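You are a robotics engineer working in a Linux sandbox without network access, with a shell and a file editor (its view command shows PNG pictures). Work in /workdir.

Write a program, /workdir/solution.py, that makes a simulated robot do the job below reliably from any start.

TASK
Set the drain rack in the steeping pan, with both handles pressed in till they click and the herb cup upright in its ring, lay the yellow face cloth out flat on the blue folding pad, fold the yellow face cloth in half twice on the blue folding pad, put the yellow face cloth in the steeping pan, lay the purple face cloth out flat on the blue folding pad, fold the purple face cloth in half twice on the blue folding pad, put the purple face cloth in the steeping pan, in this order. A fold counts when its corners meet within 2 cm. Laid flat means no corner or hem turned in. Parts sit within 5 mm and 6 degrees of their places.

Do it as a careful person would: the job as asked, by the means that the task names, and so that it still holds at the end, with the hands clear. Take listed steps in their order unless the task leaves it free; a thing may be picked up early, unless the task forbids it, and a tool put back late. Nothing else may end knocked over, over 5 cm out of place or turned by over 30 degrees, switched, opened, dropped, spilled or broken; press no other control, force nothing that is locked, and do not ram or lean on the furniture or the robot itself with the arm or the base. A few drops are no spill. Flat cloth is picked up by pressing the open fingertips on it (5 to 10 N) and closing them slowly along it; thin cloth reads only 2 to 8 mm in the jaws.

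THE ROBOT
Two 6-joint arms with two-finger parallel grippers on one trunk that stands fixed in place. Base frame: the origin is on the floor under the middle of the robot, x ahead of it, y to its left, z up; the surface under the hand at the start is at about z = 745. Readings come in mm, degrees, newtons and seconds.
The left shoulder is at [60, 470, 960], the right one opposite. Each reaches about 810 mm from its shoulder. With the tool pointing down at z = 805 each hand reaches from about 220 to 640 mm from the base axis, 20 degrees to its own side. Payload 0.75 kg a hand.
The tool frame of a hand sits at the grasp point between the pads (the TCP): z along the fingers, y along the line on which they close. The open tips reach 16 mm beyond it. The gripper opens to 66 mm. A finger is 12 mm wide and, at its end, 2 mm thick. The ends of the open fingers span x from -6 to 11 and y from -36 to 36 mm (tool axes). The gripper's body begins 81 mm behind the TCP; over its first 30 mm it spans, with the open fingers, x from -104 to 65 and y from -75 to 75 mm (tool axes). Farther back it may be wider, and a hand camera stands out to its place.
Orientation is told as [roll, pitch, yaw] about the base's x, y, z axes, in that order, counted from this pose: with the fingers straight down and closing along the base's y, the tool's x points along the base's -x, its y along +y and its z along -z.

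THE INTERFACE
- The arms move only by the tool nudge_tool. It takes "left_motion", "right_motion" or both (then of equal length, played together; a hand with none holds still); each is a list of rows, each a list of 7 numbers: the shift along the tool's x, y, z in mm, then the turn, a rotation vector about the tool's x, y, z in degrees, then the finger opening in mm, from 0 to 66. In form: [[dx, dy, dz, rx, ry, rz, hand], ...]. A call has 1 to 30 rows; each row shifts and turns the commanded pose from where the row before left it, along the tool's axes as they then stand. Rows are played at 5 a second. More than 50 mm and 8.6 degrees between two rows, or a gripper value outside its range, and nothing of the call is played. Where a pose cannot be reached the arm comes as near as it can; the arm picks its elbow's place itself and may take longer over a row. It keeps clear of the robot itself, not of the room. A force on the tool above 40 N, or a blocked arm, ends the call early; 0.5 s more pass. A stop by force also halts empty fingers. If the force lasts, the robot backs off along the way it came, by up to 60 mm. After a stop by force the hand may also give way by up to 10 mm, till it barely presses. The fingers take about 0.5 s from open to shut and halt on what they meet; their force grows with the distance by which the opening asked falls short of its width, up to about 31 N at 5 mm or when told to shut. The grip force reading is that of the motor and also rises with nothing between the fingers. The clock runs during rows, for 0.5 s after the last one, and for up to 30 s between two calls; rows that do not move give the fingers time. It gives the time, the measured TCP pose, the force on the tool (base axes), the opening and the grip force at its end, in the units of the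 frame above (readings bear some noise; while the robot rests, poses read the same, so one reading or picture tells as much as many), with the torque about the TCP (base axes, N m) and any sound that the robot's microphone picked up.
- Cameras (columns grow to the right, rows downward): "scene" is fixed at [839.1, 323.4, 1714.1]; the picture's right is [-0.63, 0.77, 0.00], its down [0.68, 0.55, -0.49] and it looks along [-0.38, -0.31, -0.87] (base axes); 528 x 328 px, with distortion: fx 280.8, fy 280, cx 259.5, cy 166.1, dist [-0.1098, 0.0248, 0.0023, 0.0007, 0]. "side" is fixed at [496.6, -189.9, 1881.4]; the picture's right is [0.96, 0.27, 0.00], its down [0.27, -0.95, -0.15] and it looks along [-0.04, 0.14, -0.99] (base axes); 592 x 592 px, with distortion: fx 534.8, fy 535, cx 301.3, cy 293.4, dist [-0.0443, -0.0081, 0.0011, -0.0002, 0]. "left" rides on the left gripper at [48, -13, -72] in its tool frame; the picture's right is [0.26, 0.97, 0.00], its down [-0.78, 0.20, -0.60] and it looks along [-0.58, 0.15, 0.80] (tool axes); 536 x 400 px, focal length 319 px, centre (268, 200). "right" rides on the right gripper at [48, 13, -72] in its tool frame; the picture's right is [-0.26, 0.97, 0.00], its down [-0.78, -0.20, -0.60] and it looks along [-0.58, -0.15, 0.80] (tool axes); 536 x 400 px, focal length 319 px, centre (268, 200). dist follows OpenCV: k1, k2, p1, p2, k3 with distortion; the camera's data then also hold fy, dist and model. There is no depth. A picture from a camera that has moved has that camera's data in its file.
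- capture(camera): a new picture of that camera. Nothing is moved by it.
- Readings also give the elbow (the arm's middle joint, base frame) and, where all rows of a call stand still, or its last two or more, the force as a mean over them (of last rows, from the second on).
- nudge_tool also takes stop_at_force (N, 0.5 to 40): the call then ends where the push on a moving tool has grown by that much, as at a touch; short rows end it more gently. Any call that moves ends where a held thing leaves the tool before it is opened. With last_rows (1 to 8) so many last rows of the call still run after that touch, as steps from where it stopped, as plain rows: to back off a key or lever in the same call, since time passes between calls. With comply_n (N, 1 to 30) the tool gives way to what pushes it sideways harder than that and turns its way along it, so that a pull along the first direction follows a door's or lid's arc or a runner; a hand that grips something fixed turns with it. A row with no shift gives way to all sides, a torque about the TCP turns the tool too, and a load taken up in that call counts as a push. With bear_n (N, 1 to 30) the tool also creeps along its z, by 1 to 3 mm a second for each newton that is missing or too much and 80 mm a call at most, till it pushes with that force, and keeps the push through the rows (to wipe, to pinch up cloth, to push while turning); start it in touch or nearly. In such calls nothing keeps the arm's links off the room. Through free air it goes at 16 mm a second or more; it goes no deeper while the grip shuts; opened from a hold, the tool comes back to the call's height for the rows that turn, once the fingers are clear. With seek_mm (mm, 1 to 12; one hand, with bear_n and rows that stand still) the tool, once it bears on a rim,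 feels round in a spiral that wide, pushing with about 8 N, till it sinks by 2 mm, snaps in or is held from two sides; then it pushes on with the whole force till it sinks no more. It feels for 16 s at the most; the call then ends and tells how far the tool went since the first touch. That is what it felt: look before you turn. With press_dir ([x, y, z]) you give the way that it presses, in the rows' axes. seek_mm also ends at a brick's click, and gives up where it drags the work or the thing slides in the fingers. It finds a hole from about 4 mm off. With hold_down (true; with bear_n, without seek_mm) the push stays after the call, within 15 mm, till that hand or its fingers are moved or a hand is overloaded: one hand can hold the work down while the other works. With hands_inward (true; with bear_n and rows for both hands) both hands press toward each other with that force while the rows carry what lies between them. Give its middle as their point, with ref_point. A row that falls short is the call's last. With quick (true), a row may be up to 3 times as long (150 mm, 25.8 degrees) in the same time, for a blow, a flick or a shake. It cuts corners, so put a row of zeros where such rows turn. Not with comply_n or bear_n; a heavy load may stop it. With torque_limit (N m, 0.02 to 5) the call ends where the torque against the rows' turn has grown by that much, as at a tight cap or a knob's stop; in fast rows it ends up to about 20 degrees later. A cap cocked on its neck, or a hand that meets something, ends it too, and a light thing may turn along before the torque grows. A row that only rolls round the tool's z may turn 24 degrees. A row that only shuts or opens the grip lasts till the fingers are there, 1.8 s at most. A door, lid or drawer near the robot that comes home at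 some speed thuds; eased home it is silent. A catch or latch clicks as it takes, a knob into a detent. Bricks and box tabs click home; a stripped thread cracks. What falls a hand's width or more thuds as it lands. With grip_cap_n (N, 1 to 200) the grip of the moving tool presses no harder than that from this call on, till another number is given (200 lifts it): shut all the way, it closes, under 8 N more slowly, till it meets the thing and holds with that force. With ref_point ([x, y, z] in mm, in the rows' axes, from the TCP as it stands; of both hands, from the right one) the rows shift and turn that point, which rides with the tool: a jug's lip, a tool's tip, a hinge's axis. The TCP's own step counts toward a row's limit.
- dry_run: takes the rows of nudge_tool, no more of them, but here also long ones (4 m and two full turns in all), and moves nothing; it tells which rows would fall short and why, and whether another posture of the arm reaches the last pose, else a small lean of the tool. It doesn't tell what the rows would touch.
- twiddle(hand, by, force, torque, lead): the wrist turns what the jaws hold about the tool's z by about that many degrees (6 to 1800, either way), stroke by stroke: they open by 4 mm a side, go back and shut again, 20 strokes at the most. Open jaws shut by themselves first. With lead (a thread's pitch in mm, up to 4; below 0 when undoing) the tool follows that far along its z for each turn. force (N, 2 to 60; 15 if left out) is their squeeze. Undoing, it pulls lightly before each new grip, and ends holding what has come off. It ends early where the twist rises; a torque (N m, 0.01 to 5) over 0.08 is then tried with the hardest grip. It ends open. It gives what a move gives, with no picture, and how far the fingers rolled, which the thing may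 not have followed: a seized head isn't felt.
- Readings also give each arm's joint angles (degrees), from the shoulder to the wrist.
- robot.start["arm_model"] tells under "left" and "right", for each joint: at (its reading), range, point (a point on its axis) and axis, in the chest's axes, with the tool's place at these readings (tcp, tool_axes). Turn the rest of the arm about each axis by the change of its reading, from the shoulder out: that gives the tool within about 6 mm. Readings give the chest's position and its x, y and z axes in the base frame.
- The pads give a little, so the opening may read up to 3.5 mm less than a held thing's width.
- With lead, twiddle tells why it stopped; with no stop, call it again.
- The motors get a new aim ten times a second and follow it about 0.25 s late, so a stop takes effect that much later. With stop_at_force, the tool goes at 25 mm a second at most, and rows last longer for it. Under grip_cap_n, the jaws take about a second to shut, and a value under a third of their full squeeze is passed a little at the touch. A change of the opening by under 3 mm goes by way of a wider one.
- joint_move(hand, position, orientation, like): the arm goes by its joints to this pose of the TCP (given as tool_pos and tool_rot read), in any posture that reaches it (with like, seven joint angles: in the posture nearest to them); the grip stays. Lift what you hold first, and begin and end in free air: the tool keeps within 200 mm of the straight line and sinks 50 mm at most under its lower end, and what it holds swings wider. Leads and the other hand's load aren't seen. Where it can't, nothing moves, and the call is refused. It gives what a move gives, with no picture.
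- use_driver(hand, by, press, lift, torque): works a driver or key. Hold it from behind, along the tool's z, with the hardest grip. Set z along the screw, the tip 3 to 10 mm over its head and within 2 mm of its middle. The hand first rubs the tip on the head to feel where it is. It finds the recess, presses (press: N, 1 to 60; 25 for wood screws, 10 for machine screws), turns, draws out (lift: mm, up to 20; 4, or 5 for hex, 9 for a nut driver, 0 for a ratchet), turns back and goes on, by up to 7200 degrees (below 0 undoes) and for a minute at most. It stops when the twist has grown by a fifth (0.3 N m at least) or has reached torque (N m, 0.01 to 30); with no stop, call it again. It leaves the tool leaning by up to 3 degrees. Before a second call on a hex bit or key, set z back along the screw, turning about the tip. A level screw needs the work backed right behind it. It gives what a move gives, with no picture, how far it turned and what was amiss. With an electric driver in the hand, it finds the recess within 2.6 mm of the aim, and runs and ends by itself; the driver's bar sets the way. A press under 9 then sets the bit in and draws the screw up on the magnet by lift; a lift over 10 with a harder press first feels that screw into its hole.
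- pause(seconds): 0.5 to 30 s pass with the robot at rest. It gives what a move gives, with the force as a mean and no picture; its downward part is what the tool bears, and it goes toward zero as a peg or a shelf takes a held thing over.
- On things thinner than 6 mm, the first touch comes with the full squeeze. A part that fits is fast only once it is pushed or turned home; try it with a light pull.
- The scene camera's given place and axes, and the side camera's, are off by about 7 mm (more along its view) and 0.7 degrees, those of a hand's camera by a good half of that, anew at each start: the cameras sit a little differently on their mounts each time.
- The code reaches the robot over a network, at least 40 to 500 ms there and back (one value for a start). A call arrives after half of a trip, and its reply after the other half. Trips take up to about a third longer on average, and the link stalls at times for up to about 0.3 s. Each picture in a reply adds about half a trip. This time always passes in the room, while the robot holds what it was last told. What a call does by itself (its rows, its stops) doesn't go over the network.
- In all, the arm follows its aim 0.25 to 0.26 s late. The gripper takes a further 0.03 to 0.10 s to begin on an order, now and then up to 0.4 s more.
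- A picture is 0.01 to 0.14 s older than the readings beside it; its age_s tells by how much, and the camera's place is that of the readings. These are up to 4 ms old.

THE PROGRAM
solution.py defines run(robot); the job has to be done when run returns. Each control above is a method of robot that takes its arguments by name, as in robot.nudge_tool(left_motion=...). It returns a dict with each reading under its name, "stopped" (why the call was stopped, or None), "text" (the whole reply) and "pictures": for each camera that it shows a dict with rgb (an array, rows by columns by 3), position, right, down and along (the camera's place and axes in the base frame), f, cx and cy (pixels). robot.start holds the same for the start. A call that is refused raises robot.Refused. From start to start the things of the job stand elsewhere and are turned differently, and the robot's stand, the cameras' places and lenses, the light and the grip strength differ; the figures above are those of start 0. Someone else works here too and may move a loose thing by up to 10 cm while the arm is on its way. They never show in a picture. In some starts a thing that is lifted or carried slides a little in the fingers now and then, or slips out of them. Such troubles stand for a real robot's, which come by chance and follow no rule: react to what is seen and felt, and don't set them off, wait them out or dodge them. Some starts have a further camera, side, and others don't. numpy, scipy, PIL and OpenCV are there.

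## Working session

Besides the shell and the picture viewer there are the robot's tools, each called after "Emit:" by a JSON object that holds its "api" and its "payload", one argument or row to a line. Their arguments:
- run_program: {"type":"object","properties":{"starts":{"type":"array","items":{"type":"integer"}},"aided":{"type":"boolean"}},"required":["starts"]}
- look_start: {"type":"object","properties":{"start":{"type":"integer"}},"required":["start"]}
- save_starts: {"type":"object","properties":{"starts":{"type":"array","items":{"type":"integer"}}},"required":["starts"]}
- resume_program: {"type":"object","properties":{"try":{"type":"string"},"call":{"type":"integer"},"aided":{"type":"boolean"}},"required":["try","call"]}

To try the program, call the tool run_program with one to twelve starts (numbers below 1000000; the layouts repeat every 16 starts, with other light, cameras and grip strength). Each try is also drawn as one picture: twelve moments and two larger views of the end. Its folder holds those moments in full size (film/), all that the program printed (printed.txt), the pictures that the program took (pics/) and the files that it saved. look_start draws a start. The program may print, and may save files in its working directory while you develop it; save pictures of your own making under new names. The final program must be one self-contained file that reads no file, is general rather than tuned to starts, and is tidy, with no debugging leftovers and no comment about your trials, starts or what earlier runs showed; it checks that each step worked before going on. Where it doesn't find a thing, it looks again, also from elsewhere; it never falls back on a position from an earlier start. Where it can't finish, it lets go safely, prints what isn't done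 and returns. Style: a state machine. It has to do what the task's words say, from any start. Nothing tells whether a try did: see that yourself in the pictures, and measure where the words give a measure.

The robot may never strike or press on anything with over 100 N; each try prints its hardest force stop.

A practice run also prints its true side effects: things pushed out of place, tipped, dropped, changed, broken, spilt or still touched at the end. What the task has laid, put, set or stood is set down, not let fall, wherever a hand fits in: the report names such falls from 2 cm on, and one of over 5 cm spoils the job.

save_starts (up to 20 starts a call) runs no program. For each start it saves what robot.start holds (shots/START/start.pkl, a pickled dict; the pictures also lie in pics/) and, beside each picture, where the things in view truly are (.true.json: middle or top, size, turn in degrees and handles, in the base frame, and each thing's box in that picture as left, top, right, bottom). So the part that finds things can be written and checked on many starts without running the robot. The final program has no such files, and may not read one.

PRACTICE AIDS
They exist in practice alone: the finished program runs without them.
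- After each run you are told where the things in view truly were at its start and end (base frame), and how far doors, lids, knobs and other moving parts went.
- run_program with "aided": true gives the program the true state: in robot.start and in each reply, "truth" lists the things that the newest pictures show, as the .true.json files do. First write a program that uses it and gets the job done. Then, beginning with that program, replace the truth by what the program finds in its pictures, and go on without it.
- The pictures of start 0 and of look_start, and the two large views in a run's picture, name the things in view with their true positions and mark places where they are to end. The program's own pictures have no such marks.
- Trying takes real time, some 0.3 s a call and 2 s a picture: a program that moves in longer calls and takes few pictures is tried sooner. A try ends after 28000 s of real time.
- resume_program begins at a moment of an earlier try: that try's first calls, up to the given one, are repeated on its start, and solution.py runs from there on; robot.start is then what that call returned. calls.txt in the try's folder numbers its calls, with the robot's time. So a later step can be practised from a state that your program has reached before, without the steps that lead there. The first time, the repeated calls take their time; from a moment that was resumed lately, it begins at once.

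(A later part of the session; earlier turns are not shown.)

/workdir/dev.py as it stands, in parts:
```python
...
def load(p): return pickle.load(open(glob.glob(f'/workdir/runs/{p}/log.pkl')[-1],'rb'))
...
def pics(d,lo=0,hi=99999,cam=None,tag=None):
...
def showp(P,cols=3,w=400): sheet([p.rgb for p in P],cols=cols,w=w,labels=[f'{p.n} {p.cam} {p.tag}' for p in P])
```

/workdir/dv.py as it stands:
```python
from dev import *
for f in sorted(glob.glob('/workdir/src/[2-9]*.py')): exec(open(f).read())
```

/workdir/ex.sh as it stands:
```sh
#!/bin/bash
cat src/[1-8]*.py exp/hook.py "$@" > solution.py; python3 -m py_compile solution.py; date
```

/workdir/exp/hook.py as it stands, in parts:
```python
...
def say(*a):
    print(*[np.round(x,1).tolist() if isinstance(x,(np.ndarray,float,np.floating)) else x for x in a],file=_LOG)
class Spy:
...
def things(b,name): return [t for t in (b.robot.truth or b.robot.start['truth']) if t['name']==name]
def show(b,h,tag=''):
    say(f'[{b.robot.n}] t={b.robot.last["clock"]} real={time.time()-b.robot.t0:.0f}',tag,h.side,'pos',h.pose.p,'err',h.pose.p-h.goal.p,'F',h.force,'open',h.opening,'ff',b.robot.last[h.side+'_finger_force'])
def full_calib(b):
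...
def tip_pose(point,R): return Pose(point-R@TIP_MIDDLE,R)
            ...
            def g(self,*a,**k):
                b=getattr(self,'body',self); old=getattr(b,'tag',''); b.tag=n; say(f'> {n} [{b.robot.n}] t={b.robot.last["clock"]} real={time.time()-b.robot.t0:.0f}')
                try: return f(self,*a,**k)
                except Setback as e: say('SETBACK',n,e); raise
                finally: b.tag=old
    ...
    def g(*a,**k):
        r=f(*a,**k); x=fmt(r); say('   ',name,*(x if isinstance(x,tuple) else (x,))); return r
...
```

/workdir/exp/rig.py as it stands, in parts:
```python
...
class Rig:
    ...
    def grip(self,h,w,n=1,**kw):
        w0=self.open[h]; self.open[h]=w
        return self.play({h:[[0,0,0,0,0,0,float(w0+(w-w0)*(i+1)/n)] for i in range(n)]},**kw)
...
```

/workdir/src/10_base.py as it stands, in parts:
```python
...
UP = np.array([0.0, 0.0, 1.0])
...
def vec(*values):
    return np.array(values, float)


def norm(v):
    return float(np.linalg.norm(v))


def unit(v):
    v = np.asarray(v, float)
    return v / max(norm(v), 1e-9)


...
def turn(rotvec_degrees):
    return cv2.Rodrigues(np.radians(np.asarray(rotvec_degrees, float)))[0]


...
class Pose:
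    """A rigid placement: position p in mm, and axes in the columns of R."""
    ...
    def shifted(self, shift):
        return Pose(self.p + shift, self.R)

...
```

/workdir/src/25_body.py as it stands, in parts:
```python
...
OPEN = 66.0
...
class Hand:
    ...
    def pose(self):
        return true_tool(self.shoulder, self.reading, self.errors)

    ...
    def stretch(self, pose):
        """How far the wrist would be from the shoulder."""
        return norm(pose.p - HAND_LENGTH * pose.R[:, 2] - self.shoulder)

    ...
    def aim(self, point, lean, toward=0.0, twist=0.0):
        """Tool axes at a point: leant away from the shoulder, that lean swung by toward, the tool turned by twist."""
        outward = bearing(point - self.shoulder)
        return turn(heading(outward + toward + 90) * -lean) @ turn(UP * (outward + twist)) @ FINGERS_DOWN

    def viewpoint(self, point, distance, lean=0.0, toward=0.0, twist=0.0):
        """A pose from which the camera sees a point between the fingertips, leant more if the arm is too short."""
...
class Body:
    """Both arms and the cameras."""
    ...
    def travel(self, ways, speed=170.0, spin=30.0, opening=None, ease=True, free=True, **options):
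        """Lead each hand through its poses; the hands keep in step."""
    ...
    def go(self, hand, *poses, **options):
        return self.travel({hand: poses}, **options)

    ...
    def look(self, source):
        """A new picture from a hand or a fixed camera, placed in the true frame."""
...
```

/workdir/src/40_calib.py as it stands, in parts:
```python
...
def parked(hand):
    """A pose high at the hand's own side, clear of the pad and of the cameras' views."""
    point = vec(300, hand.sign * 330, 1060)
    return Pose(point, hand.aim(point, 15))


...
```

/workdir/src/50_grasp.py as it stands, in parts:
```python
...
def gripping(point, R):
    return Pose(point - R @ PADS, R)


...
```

View /workdir/tmp/a.png

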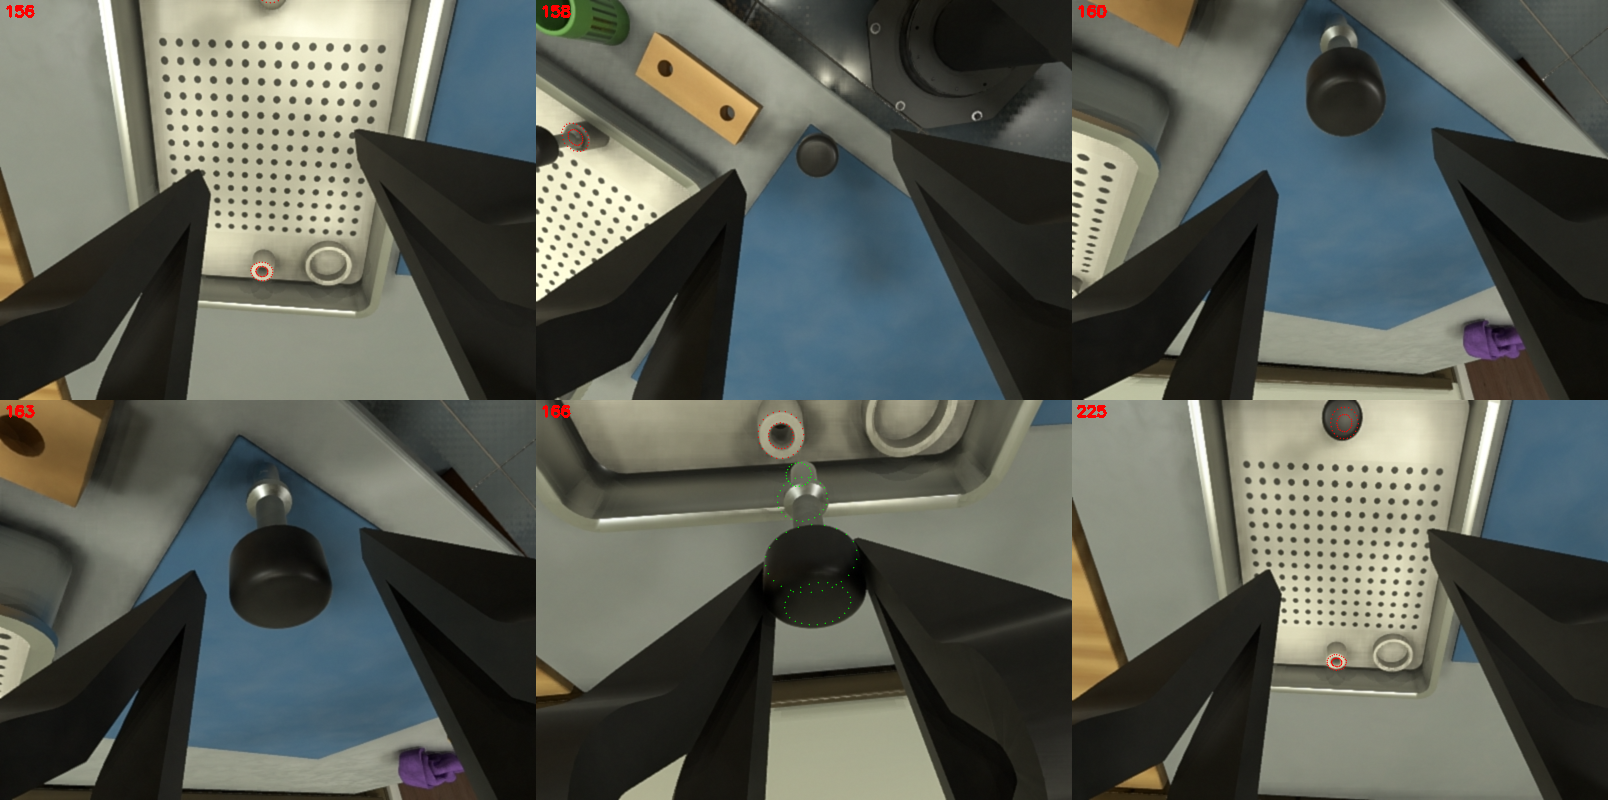

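```bash
cd /workdir
cat > tmp/t.py <<'E'
from dv import *
s=pickle.load(open('shots/0/start.pkl','rb'))
print(s['arm_model']['left']['range'], s['arm_model']['left']['point'][1])
p=pics('009_start0')[0]
for t in p.e['truth']:
    if 'cloth' in t['name']: print(t)
E
./py tmp/t.py; cat exp/e4.py; ls runs/009_start0; head -5 runs/009_start0/calls.txt | cut -c1-200; tail -2 runs/009_start0/calls.txt | cut -c1-200
```

```text
[[-175.0, 175.0], [-104.0, 70.0], [0.0, 0.0], [2.0, 178.0], [-175.0, 175.0], [-105.0, 126.0], [-175.0, 175.0]] [60.0, 470.0, 0.0]
{'name': 'face cloth', 'centre': [409.0, 358.0, 769.0], 'corners': [[363.0, 427.0, 776.0], [392.0, 265.0, 748.0], [474.0, 251.0, 752.0], [429.0, 452.0, 760.0]], 'top_z': 807.0, 'own_corners': [[385.0, 430.0, 748.0], [337.0, 342.0, 749.0], [484.0, 290.0, 748.0], [389.0, 449.0, 789.0]], 'lies_open': 0.25}
{'name': 'face cloth', 'centre': [676.0, 386.0, 767.0], 'corners': [[610.0, 372.0, 750.0], [745.0, 313.0, 766.0], [753.0, 466.0, 748.0], [627.0, 508.0, 751.0]], 'top_z': 806.0, 'own_corners': [[699.0, 387.0, 748.0], [670.0, 303.0, 784.0], [753.0, 466.0, 748.0], [652.0, 498.0, 748.0]], 'lies_open': 0.33}
def run(robot):
    b=Body(Spy(robot)); rack=full_calib(b); L,R=b.left,b.right
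    b.look('side'); T0=b.robot.truth; b.look('scene'); T0=T0+b.robot.truth
    b.tag='survey'
    for x,y in ((330,-500),(330,-330),(350,-170),(370,0),(520,-200),(520,-500)):
        b.go(R,R.viewpoint(vec(x,y,790),340,-10),speed=200,spin=36); b.look(R); T0=T0+b.robot.truth
    b.tag=''
    socket=min((rack.apply(s) for s in SOCKETS),key=lambda s:norm(s-R.shoulder))
    hs=[t for t in T0 if t['name']=='lifting handle']; t=max(hs,key=lambda t:t['centre'][1])
    top=vec(*t['centre'][:2],t['foot_top_z'][1])
    lean=0
    while R.stretch(Pose(socket+UP*90,R.aim(socket,lean)))>LONGEST-8: lean+=1
    say('socket',socket,'lean',lean,'handle',top)
    A=R.aim(top,lean)
    for d in (200,130):
        b.go(R,R.viewpoint(top,d,lean if d<150 else -15)); p=b.look(R,'knob'); top,s=fit_upright(p,darkness,KNOB,top,14); say('knob',top,s)
    g=Pose(top-UP*6,A)
    b.go(R,g.shifted(UP*30)); b.settle({R:g.shifted(UP*30)}); show(b,R,'above'); p=b.look(R,'knob'); top,s=fit_upright(p,darkness,KNOB,top,5); say('knob',top,s)
    g=Pose(top-UP*6,A)
    b.go(R,g,speed=60); show(b,R,'at'); b.settle({R:g}); show(b,R,'at'); b.look(R,'at')
    b.grip([R],0,1.0); show(b,R,'gripped'); b.look(R,'gripped')
    held=R.pose.inverse()@Pose(top,np.eye(3)); held.p[1]=0; say('held',held.p)
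    b.go(R,R.pose.shifted(UP*70),speed=100); b.look(R,'lifted')
    W=turn(UP*(bearing(socket-R.shoulder)-bearing(top-R.shoulder)))
    over=lambda z:Pose(socket+UP*(HANDLE_LENGTH+z),W)@held.inverse()
    b.go(R,over(45)); p=b.look(R,'over'); r=locate_rack(p,PAD_Z)
    if r is not None: say('rack moved',turned_like(r,rack).p-rack.p)
    b.go(R,over(6),speed=60); show(b,R,'over'); b.settle({R:over(6)}); show(b,R,'over'); b.look(R,'over'); b.look('side'); say([t for t in b.robot.truth if t['name'] in('lifting handle','drain rack')])
    for z in (0,-5,-10,-15,-20,-25,-30,-35):
        st=b.go(R,over(z),speed=25,free=False,ease=False); show(b,R,f'z{z} depth {(R.pose@held).p-socket-UP*HANDLE_LENGTH}')
        if 'click' in b.heard or st: break
    b.look(R,'in'); b.look('side'); say([t for t in b.robot.truth if t['name'] in('lifting handle','drain rack')])
    if 'click' not in b.heard:
        d=R.pose.R.T@-UP
        b.play({R:[[0,0,0,0,0,0,0]]*10},bear_n=20,seek_mm=5,press_dir=d.tolist()); R.command=R.reading; show(b,R,f'seek depth {(R.pose@held).p-socket-UP*HANDLE_LENGTH}')
        b.look(R,'in'); b.look('side'); say([t for t in b.robot.truth if t['name'] in('lifting handle','drain rack')])
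    g=R.pose; say('closing to long axis',wrap(bearing(g.R[:,1])-bearing(rack.R[:,1]),180))
    for z in (30,80):
        b.go(R,g.shifted(UP*z),speed=60,free=False); show(b,R,'lift'); b.look(R,'lift'); b.look('scene','lift'); say([t for t in b.robot.truth if t['name'] in('lifting handle','drain rack')])
    b.grip([R],0,3);b.look('scene','lift'); say([t for t in b.robot.truth if t['name'] in('drain rack',)])
    b.go(R,g,speed=60,free=False); b.grip([R],50,0.6); b.go(R,g.shifted(UP*80))
P
calls.txt
dev.log
film
film.png
pics
printed.txt
solution.py
1 1.9 s joint_move
2 3.7 s joint_move
3 4.2 s capture
4 7.1 s nudge_tool
5 7.5 s capture
120 225.7 s nudge_tool
121 226.2 s capture
```

```bash
cd /workdir; cat >> exp/hook.py <<'E'
def start_no(): return int(os.getcwd().split('start')[-1])
def tcloth(b,k,cam=None):
    """truth of yellow (0) / purple (1), tracked by exclusion"""
    if cam: b.look(cam,'truth')
    T=things(b,'face cloth')
    if not hasattr(b,'home'):
        b.home=[np.array(t['centre']) for t in sorted([t for t in b.robot.start['truth'] if t['name']=='face cloth'],key=lambda t:t['centre'][0])]
    T=[t for t in T if norm(np.array(t['centre'])-b.home[1-k])>4]
    return T[0] if T else None
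def tsay(b,k,cam=None,tag=''):
    t=tcloth(b,k,cam)
    if t is None: say('  C none'); return None
    c=np.array(t['own_corners'])
    say('  C',tag,c.astype(int).tolist(),'sides',np.linalg.norm(c-np.roll(c,-1,0),axis=1).astype(int).tolist(),'open',str(t['lies_open']),'top',t['top_z'])
    return c
E
cat > exp/c1.py <<'E'
def run(robot):
    b=Body(Spy(robot)); rack=full_calib(b); L,R=b.left,b.right; s=start_no(); k=int(s==3)
    c=tsay(b,k,'side'); t=tcloth(b,k); mid=np.array(t['centre'])
    if s==2: point=vec(*mid[:2],765)
    else:
        i=max(range(4),key=lambda i:norm((c[i]-mid)[:2])-10*abs(c[i][2]-748)-(c[i][0]>700)*100-(c[i][0]<280)*100)
        point=c[i]+unit((mid-c[i])*(1,1,0))*15; point[2]=744
    lean=0
    while L.stretch(tip_pose(point,L.aim(point,lean)))>560: lean+=2
    A=L.aim(point,lean)
    b.go(L,L.viewpoint(point,200,-10)); b.look(L,'before')
    b.go(L,tip_pose(point+UP*60,A),opening=40); b.go(L,tip_pose(point,A),speed=50,free=False,ease=False); b.look(L,'down')
    b.grip([L],0,1.6); show(b,L,'pinched'); b.look(L,'pinched')
    H=vec(400,100,1230)
    b.go(L,L.pose.shifted(UP*150),Pose(vec(400,250,1180),L.aim(H,50)),Pose(H,L.aim(H,55))); show(b,L,'up')
    b.look(L,'up'); c=tsay(b,k,'scene')
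    def see(h,H,tag,lean=50,toward=0):
        b.go(h,h.viewpoint(H-UP*220,420,lean,toward),speed=220,spin=36); b.look(h,tag); return tsay(b,k,None,tag)
    c=see(R,H,'hang',40)
    low=c[np.argmin(c[:,2])]
    A=R.aim(low,65); g=gripping(low+UP*18,A); back=-unit(A[:,2]*(1,1,0))
    b.go(R,g.shifted(back*90)); b.look(R,'near'); c=tsay(b,k); low=c[np.argmin(c[:,2])]; g=gripping(low+UP*18,A)
    b.go(R,g,speed=80); b.look(R,'at'); b.grip([R],0,1.0); show(b,R,'took'); b.look(R,'took')
    H=vec(400,-40,1230)
    b.travel({L:[L.pose.shifted(vec(0,120,-120))],R:[R.pose.shifted(vec(0,-40,170))]})
    b.grip([L],OPEN,0.4)
    b.travel({L:[parked(L)],R:[Pose(H,R.aim(H,55))]}); show(b,R,'up')
    b.look(R,'up'); b.look('scene','hang2')
    see(L,H,'hang2',40)
    for az in (-45,45,0):
        b.go(R,Pose(H,turn(UP*az)@R.aim(H,55))); b.look(L,f'hang2 {az}'); tsay(b,k)
E
./ex.sh exp/c1.py
```

```text
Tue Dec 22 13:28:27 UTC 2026
```

Emit:
{"api": "run_program", "payload": {
  "starts": [0,1,2,3],
  "aided": true
}}

```text
start 0: the program ran to its end; ended at 116 s after 61 calls; force stops 0; side effects: none; picture: runs/010_start0/film.png
truly, at the start (base frame, mm): drain rack middle [526.0, 46.0, 765.0], turned -60.0 degrees; herb cup middle [312.0, -481.0, 774.0], turned 107.0 degrees; lifting handle middle [356.0, -207.0, 778.0], turned 152.0 degrees; lifting handle middle [312.0, -378.0, 778.0], turned 94.0 degrees; face cloth middle [409.0, 358.0, 769.0], its own corners [[385.0, 430.0, 748.0], [337.0, 342.0, 749.0], [484.0, 290.0, 748.0], [389.0, 449.0, 789.0]], 25% lying open; blue folding pad top [495.0, 5.0, 749.0], turned 90.0 degrees; pan top [545.0, -330.0, 749.0], turned -90.0 degrees; face cloth middle [676.0, 386.0, 767.0], its own corners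 [[699.0, 387.0, 748.0], [670.0, 303.0, 784.0], [753.0, 466.0, 748.0], [652.0, 498.0, 748.0]], 33% lying open; steeping pan middle [545.0, -330.0, 770.0], turned -90.0 degrees
truly, at the end (base frame, mm): drain rack middle [526.0, 46.0, 765.0], turned -60.0 degrees; herb cup middle [312.0, -481.0, 774.0], turned 107.0 degrees; lifting handle middle [356.0, -207.0, 778.0], turned 152.0 degrees; lifting handle middle [312.0, -378.0, 778.0], turned 94.0 degrees; face cloth middle [412.0, 121.0, 774.0], its own corners [[413.0, 190.0, 752.0], [450.0, 57.0, 761.0], [461.0, 189.0, 762.0], [293.0, 143.0, 752.0]], 27% lying open; blue folding pad top [495.0, 5.0, 749.0], turned 90.0 degrees; pan top [545.0, -330.0, 749.0], turned -90.0 degrees; face cloth middle [676.0, 386.0, 767.0], its own corners [[699.0, 387.0, 748.0], [670.0, 303.0, 784.0], [753.0, 466.0, 748.0], [652.0, 498.0, 748.0]], 33% lying open; steeping pan middle [545.0, -330.0, 770.0], turned -90.0 degrees

start 1: the program ran to its end; ended at 89 s after 61 calls; force stops 0; side effects: none; picture: runs/010_start1/film.png
truly, at the start (base frame, mm): drain rack middle [525.0, -59.0, 765.0], turned 135.0 degrees; herb cup middle [299.0, -431.0, 774.0], turned -85.0 degrees; lifting handle middle [352.0, -553.0, 778.0], turned 76.0 degrees; lifting handle middle [313.0, -21.0, 782.0], turned -112.0 degrees; face cloth middle [333.0, 266.0, 768.0], its own corners [[323.0, 336.0, 748.0], [282.0, 244.0, 748.0], [408.0, 188.0, 748.0], [339.0, 369.0, 763.0]], 25% lying open; blue folding pad top [445.0, -45.0, 749.0], turned 90.0 degrees; pan top [495.0, -380.0, 749.0], turned -90.0 degrees; face cloth middle [550.0, 310.0, 767.0], its own corners [[584.0, 310.0, 749.0], [512.0, 231.0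, 748.0], [556.0, 407.0, 777.0], [545.0, 449.0, 751.0]], 26% lying open; steeping pan middle [495.0, -380.0, 770.0], turned -90.0 degrees
truly, at the end (base frame, mm): drain rack middle [525.0, -59.0, 765.0], turned 135.0 degrees; herb cup middle [299.0, -431.0, 774.0], turned -85.0 degrees; lifting handle middle [352.0, -553.0, 778.0], turned 76.0 degrees; lifting handle middle [313.0, -21.0, 782.0], turned -112.0 degrees; face cloth middle [413.0, 219.0, 766.0], its own corners [[331.0, 273.0, 748.0], [443.0, 133.0, 752.0], [512.0, 158.0, 748.0], [462.0, 191.0, 756.0]], 25% lying open; blue folding pad top [445.0, -45.0, 749.0], turned 90.0 degrees; pan top [495.0, -380.0, 749.0], turned -90.0 degrees; face cloth middle [550.0, 310.0, 767.0], its own corners [[584.0, 310.0, 749.0], [512.0, 231.0, 748.0], [556.0, 407.0, 777.0], [545.0, 449.0, 751.0]], 26% lying open

start 2: the program ran to its end; ended at 103 s after 61 calls; force stops 0; side effects: none; picture: runs/010_start2/film.png
truly, at the start (base frame, mm): drain rack middle [459.0, 98.0, 765.0], turned -29.0 degrees; herb cup middle [327.0, -447.0, 774.0], turned -171.0 degrees; lifting handle middle [333.0, -128.0, 782.0], turned 121.0 degrees; lifting handle middle [465.0, -129.0, 782.0], turned 109.0 degrees; face cloth middle [320.0, 406.0, 769.0], its own corners [[282.0, 462.0, 748.0], [261.0, 360.0, 752.0], [402.0, 369.0, 748.0], [250.0, 465.0, 748.0]], 25% lying open; blue folding pad top [445.0, 55.0, 749.0], turned 90.0 degrees; pan top [495.0, -280.0, 749.0], turned -90.0 degrees; face cloth middle [538.0, 433.0, 767.0], its own corners [[571.0, 429.0, 748.0], [490.0, 358.0, 750.0], [550.0, 529.0, 776.0], [559.0, 572.0, 751.0]], 26% lying open; steeping pan middle [495.0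, -280.0, 770.0], turned -90.0 degrees
truly, at the end (base frame, mm): drain rack middle [459.0, 98.0, 765.0], turned -29.0 degrees; herb cup middle [327.0, -447.0, 774.0], turned -171.0 degrees; lifting handle middle [333.0, -128.0, 782.0], turned 121.0 degrees; lifting handle middle [465.0, -129.0, 782.0], turned 109.0 degrees; face cloth middle [385.0, 236.0, 770.0], its own corners [[355.0, 358.0, 751.0], [428.0, 326.0, 748.0], [404.0, 189.0, 762.0], [361.0, 272.0, 782.0]], 29% lying open; blue folding pad top [445.0, 55.0, 749.0], turned 90.0 degrees; pan top [495.0, -280.0, 749.0], turned -90.0 degrees; face cloth middle [538.0, 433.0, 767.0], its own corners [[571.0, 429.0, 748.0], [490.0, 358.0, 750.0], [550.0, 529.0, 776.0], [559.0, 572.0, 751.0]], 26% lying open

start 3: the program ran to its end; ended at 106 s after 61 calls; force stops 0; side effects: none; picture: runs/010_start3/film.png
truly, at the start (base frame, mm): drain rack middle [528.0, -43.0, 765.0], turned 170.0 degrees; herb cup middle [307.0, -530.0, 774.0], turned -162.0 degrees; lifting handle middle [338.0, -245.0, 782.0], turned 118.0 degrees; lifting handle middle [365.0, -59.0, 782.0], turned 112.0 degrees; face cloth middle [376.0, 252.0, 770.0], its own corners [[358.0, 321.0, 748.0], [312.0, 230.0, 750.0], [461.0, 172.0, 748.0], [334.0, 346.0, 763.0]], 23% lying open; blue folding pad top [445.0, -95.0, 749.0], turned 90.0 degrees; pan top [495.0, -430.0, 749.0], turned -90.0 degrees; face cloth middle [582.0, 292.0, 768.0], its own corners [[616.0, 292.0, 748.0], [555.0, 207.0, 751.0], [561.0, 385.0, 776.0], [568.0, 432.0, 752.0]], 25% lying open; steeping pan middle [495.0, -430.0, 770.0], turned -90.0 degrees
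truly, at the end (base frame, mm): drain rack middle [528.0, -43.0, 765.0], turned 170.0 degrees; herb cup middle [307.0, -530.0, 774.0], turned -162.0 degrees; lifting handle middle [338.0, -245.0, 782.0], turned 118.0 degrees; lifting handle middle [365.0, -59.0, 782.0], turned 112.0 degrees; face cloth middle [377.0, 252.0, 766.0], its own corners [[358.0, 321.0, 748.0], [311.0, 231.0, 751.0], [460.0, 172.0, 748.0], [342.0, 345.0, 761.0]], 23% lying open; blue folding pad top [445.0, -95.0, 749.0], turned 90.0 degrees; pan top [495.0, -430.0, 749.0], turned -90.0 degrees; face cloth middle [408.0, 197.0, 784.0], its own corners [[399.0, 270.0, 797.0], [417.0, 152.0, 747.0], [333.0, 163.0, 753.0], [320.0, 188.0, 804.0]], 22% lying open
```

```bash
cd /workdir; for s in 0 1 2 3; do echo == $s; ./lg 010 $s 8 40 190 | head -12; done; cat > tmp/t.py <<'E'
from dv import *
P=[]
for s in range(4): P+=pics(f'010_start{s}',31)[:7]
P=[p for p in P if p.cam!='scene']
showp(P,cols=6,w=300)
E
./py tmp/t.py
```

```text
== 0
  C  [[399,168,889],[438,61,937],[426,159,1190],[338,129,1063]] sides [123,271,157,188] open 0.1 top 1225.0
  C hang [[414,158,886],[438,54,937],[425,158,1188],[335,124,1063]] sides [118,272,157,196] open 0.1 top 1225.0
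   # 43 nudge_tool 91.8 None ["right hand out of reach,approached as far as the arm can: row 9 (row 9: the arm can't take that pose from this posture; short by 7.0 mm and 1.0 degrees)"]
  C  [[417,160,887],[432,51,937],[429,157,1187],[337,132,1063]] sides [120,271,156,195] open 0.1 top 1225.0
   # 45 nudge_tool 93.7 None ["right hand out of reach,approached as far as the arm can: row 1 (row 1: the arm can't take that pose from this posture; short by 44.0 mm and 7.0 degrees)"]
[47] t=98.0  took p [345.4,27.5,950.1] err [-69.2,-128.3,40.1] F [-2.7,-2.9,2.4] open 0.0 ff 24.0
   # 49 nudge_tool 100.0 None ["right hand out of reach,approached as far as the arm can: row 1 (row 1: the arm can't take that pose from this posture; short by 47.0 mm and 3.0 degrees)"]
   # 51 nudge_tool 103.4 None ["right hand out of reach,approached as far as the arm can: row 1 (row 1: the arm can't take that pose from this posture; short by 51.0 mm and 2.0 degrees)"]
[51] t=103.4  up p [345.5,27.2,949.7] err [-54.5,67.2,-280.3] F [1.9,5.5,-2.6] open 0.0 ff 24.3
  C hang2 [[413,190,752],[450,57,761],[461,189,762],[293,143,752]] sides [138,132,174,128] open 0.2 top 817.0
   # 56 nudge_tool 109.2 None ["right hand out of reach,approached as far as the arm can: row 1 (row 1: the arm can't take that pose from this posture; short by 47.0 mm and 4.0 degrees)"]
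  C  [[413,190,752],[450,57,761],[461,189,762],[293,143,752]] sides [138,132,174,128] open 0.2 top 817.0
== 1
  C  [[373,132,877],[430,15,951],[466,111,1204],[439,42,1051]] sides [149,272,169,206] open 0.1 top 1226.0
  C hang [[349,123,878],[437,20,950],[470,105,1208],[444,47,1050]] sides [153,273,170,210] open 0.1 top 1226.0
   # 43 nudge_tool 68.8 None ["right hand out of reach,approached as far as the arm can: row 7 (row 7: the arm can't take that pose from this posture; short by 13.0 mm and 1.0 degrees)"]
  C  [[349,127,878],[437,21,950],[471,103,1209],[444,47,1050]] sides [155,273,170,212] open 0.1 top 1226.0
[47] t=76.1  took p [322.6,55.8,950.4] err [-24.3,-66.9,49.4] F [-1.9,-5.9,-1.5] open 0.0 ff 20.5
   # 51 nudge_tool 81.8 None ['right hand out of reach,approached as far as the arm can: row 2 (row 2: the arm is stretched; short by 31.0 mm and 1.0 degrees)']
[51] t=81.8  up p [329.0,-26.2,1260.5] err [-71.0,13.8,30.5] F [-4.8,-6.0,-4.3] open 0.0 ff 19.4
  C hang2 [[331,273,748],[443,133,752],[512,158,748],[462,191,756]] sides [179,73,60,154] open 0.2 top 797.0
   # 56 nudge_tool 85.8 None ['right hand out of reach,approached as far as the arm can: row 1 (row 1: the arm is stretched; short by 46.0 mm and 8.0 degrees)']
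  C  [[331,273,748],[443,133,752],[512,158,748],[462,191,756]] sides [179,73,60,154] open 0.2 top 797.0
   # 58 nudge_tool 87.1 None ['right hand out of reach,approached as far as the arm can: row 1 (row 1: the arm is stretched; short by 39.0 mm and 6.0 degrees)']
  C  [[331,273,748],[443,133,752],[512,158,748],[462,191,756]] sides [179,73,60,154] open 0.2 top 797.0
== 2
  C  [[402,145,996],[436,70,953],[429,38,1070],[394,133,1133]] sides [92,121,119,137] open 0.1 top 1233.0
  C hang [[381,140,996],[430,75,952],[429,41,1069],[395,132,1132]] sides [92,121,115,136] open 0.1 top 1234.0
  C  [[380,138,996],[431,74,953],[430,41,1069],[395,132,1132]] sides [92,120,116,136] open 0.1 top 1234.0
[47] t=84.8  took p [428.9,72.6,976.1] err [0.7,2.6,0.1] F [-1.6,-2.6,0.1] open 1.0 ff 2.1
[51] t=91.0  up p [399.3,-39.8,1229.0] err [-0.7,0.2,-1.0] F [5.9,8.6,8.7] open 0.0 ff 0.0
  C hang2 [[355,358,751],[428,326,748],[404,189,762],[361,272,782]] sides [79,139,95,91] open 0.2 top 804.0
  C  [[355,358,751],[428,326,748],[404,189,762],[361,272,782]] sides [79,139,95,91] open 0.2 top 804.0
  C  [[355,358,751],[428,326,748],[404,189,762],[361,272,782]] sides [79,139,95,91] open 0.2 top 804.0
  C  [[355,358,751],[428,326,748],[404,189,762],[361,272,782]] sides [79,139,95,91] open 0.2 top 804.0
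== 3
  C  [[356,132,986],[433,51,862],[364,37,986],[403,91,1224]] sides [166,142,247,246] open 0.1 top 1235.0
  C hang [[359,125,984],[421,49,860],[378,33,986],[403,91,1223]] sides [158,134,245,245] open 0.1 top 1234.0
   # 43 nudge_tool 81.6 None ["right hand out of reach,approached as far as the arm can: row 7 (row 7: the arm can't take that pose from this posture; short by 21.0 mm and 2.0 degrees)"]
  C  [[353,125,984],[419,47,860],[373,33,986],[403,91,1223]] sides [160,134,245,246] open 0.1 top 1233.0
   # 45 nudge_tool 83.6 None ["right hand out of reach,approached as far as the arm can: row 1 (row 1: the arm can't take that pose from this posture; short by 47.0 mm and 8.0 degrees)"]
[47] t=87.1  took p [310.2,-69.4,981.0] err [-106.0,-112.4,98.0] F [-0.9,0.0,1.7] open 0.2 ff 25.5
   # 51 nudge_tool 95.5 None ['right hand out of reach,approached as far as the arm can: row 3 (row 3: the arm is stretched; short by 9.0 mm and 0.0 degrees)']
[51] t=95.5  up p [248.2,-192.6,1376.4] err [-151.8,-152.6,146.4] F [-4.3,-3.4,-5.9] open 0.2 ff 25.9
  C hang2 [[358,321,748],[311,231,751],[460,172,748],[342,345,761]] sides [101,160,209,31] open 0.2 top 809.0
   # 56 nudge_tool 101.1 None ['right hand out of reach,approached as far as the arm can: row 1 (row 1: the arm is stretched; short by 48.0 mm and 8.0 degrees)']
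  C  [[358,321,748],[311,231,751],[460,172,748],[342,345,761]] sides [101,160,209,31] open 0.2 top 809.0
   # 58 nudge_tool 103.0 None ['right hand out of reach,approached as far as the arm can: row 1 (row 1: the arm is stretched; short by 50.0 mm and 8.0 degrees)']
```

View /workdir/tmp/a.png

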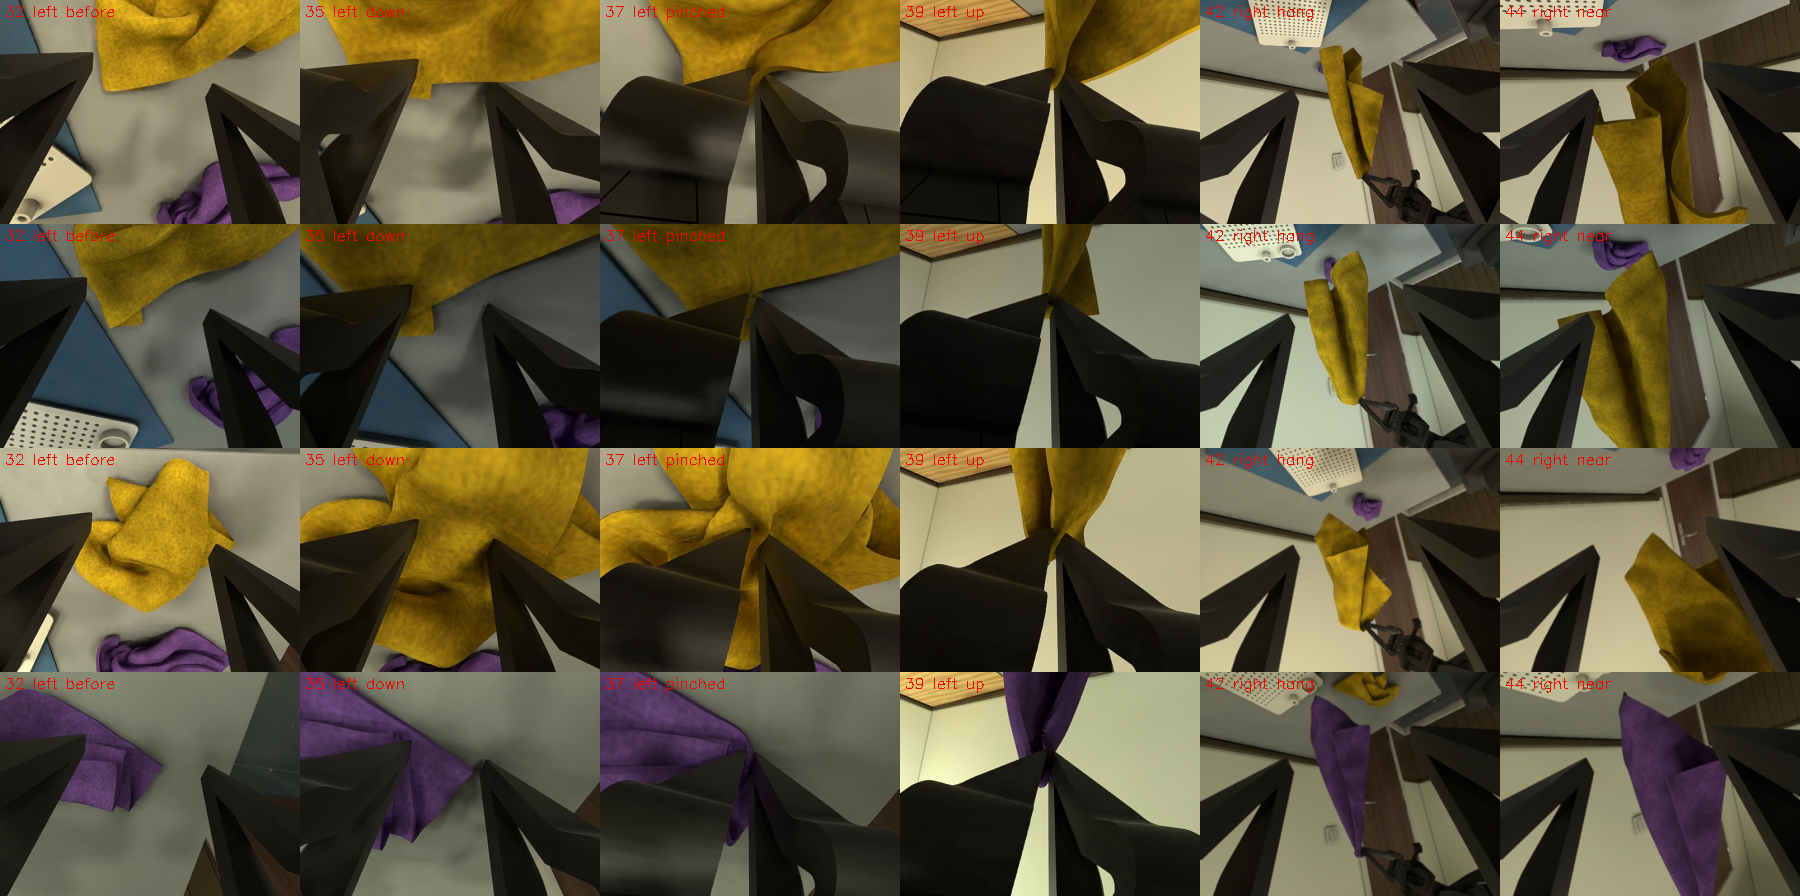

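```bash
cd /workdir; grep -h "pinched\|up left" runs/010_start*/dev.log | cut -c1-150 | sed -E 's/([0-9]\.[0-9])[0-9]+/\1/g'; cat > tmp/t.py <<'E'
from dv import *
P=pics('010_start2',42)[:6]
showp(P,cols=3,w=500)
E
./py tmp/t.py; sed -n 44,53p runs/010_start2/calls.txt
```

```text
[36] t=77.8 real=77 pinched left pos [478.0, 295.3, 767.0] err [1.9, -3.4, 6.5] F [-5.9, 2.0, 13.9] open 3.1 ff 12.3
[38] t=83.8 real=91 up left pos [399.1, 102.1, 1231.1] err [-0.9, 2.1, 1.1] F [2.2, -0.8, 2.8] open 2.7 ff 11.2
[36] t=57.9 real=47 pinched left pos [401.1, 190.7, 767.3] err [0.8, -5.9, 6.8] F [-8.1, 4.1, 14.9] open 2.7 ff 25.9
[38] t=63.2 real=59 up left pos [400.0, 99.4, 1229.7] err [-0.0, -0.6, -0.3] F [2.8, -2.3, 3.9] open 2.7 ff 26.1
[36] t=58.4 real=61 pinched left pos [323.4, 404.7, 783.3] err [0.0, -0.4, 1.8] F [1.2, -0.1, 8.6] open 6.1 ff 10.6
[38] t=63.8 real=77 up left pos [399.5, 101.4, 1229.2] err [-0.5, 1.4, -0.8] F [0.1, 1.5, -1.4] open 4.0 ff 24.8
[36] t=68.0 real=51 pinched left pos [575.3, 414.7, 765.7] err [2.3, -2.0, 5.2] F [-1.3, -1.6, 11.2] open 3.1 ff 32.8
[38] t=74.2 real=65 up left pos [400.8, 101.3, 1232.6] err [0.8, 1.3, 2.6] F [3.9, -4.1, 7.6] open 2.9 ff 33.1
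44 70.0 s capture
45 72.2 s nudge_tool
46 72.3 s capture
47 84.8 s nudge_tool
48 84.9 s capture
49 87.2 s nudge_tool
50 88.4 s nudge_tool
51 91.0 s nudge_tool
52 91.1 s capture
53 91.3 s capture
```

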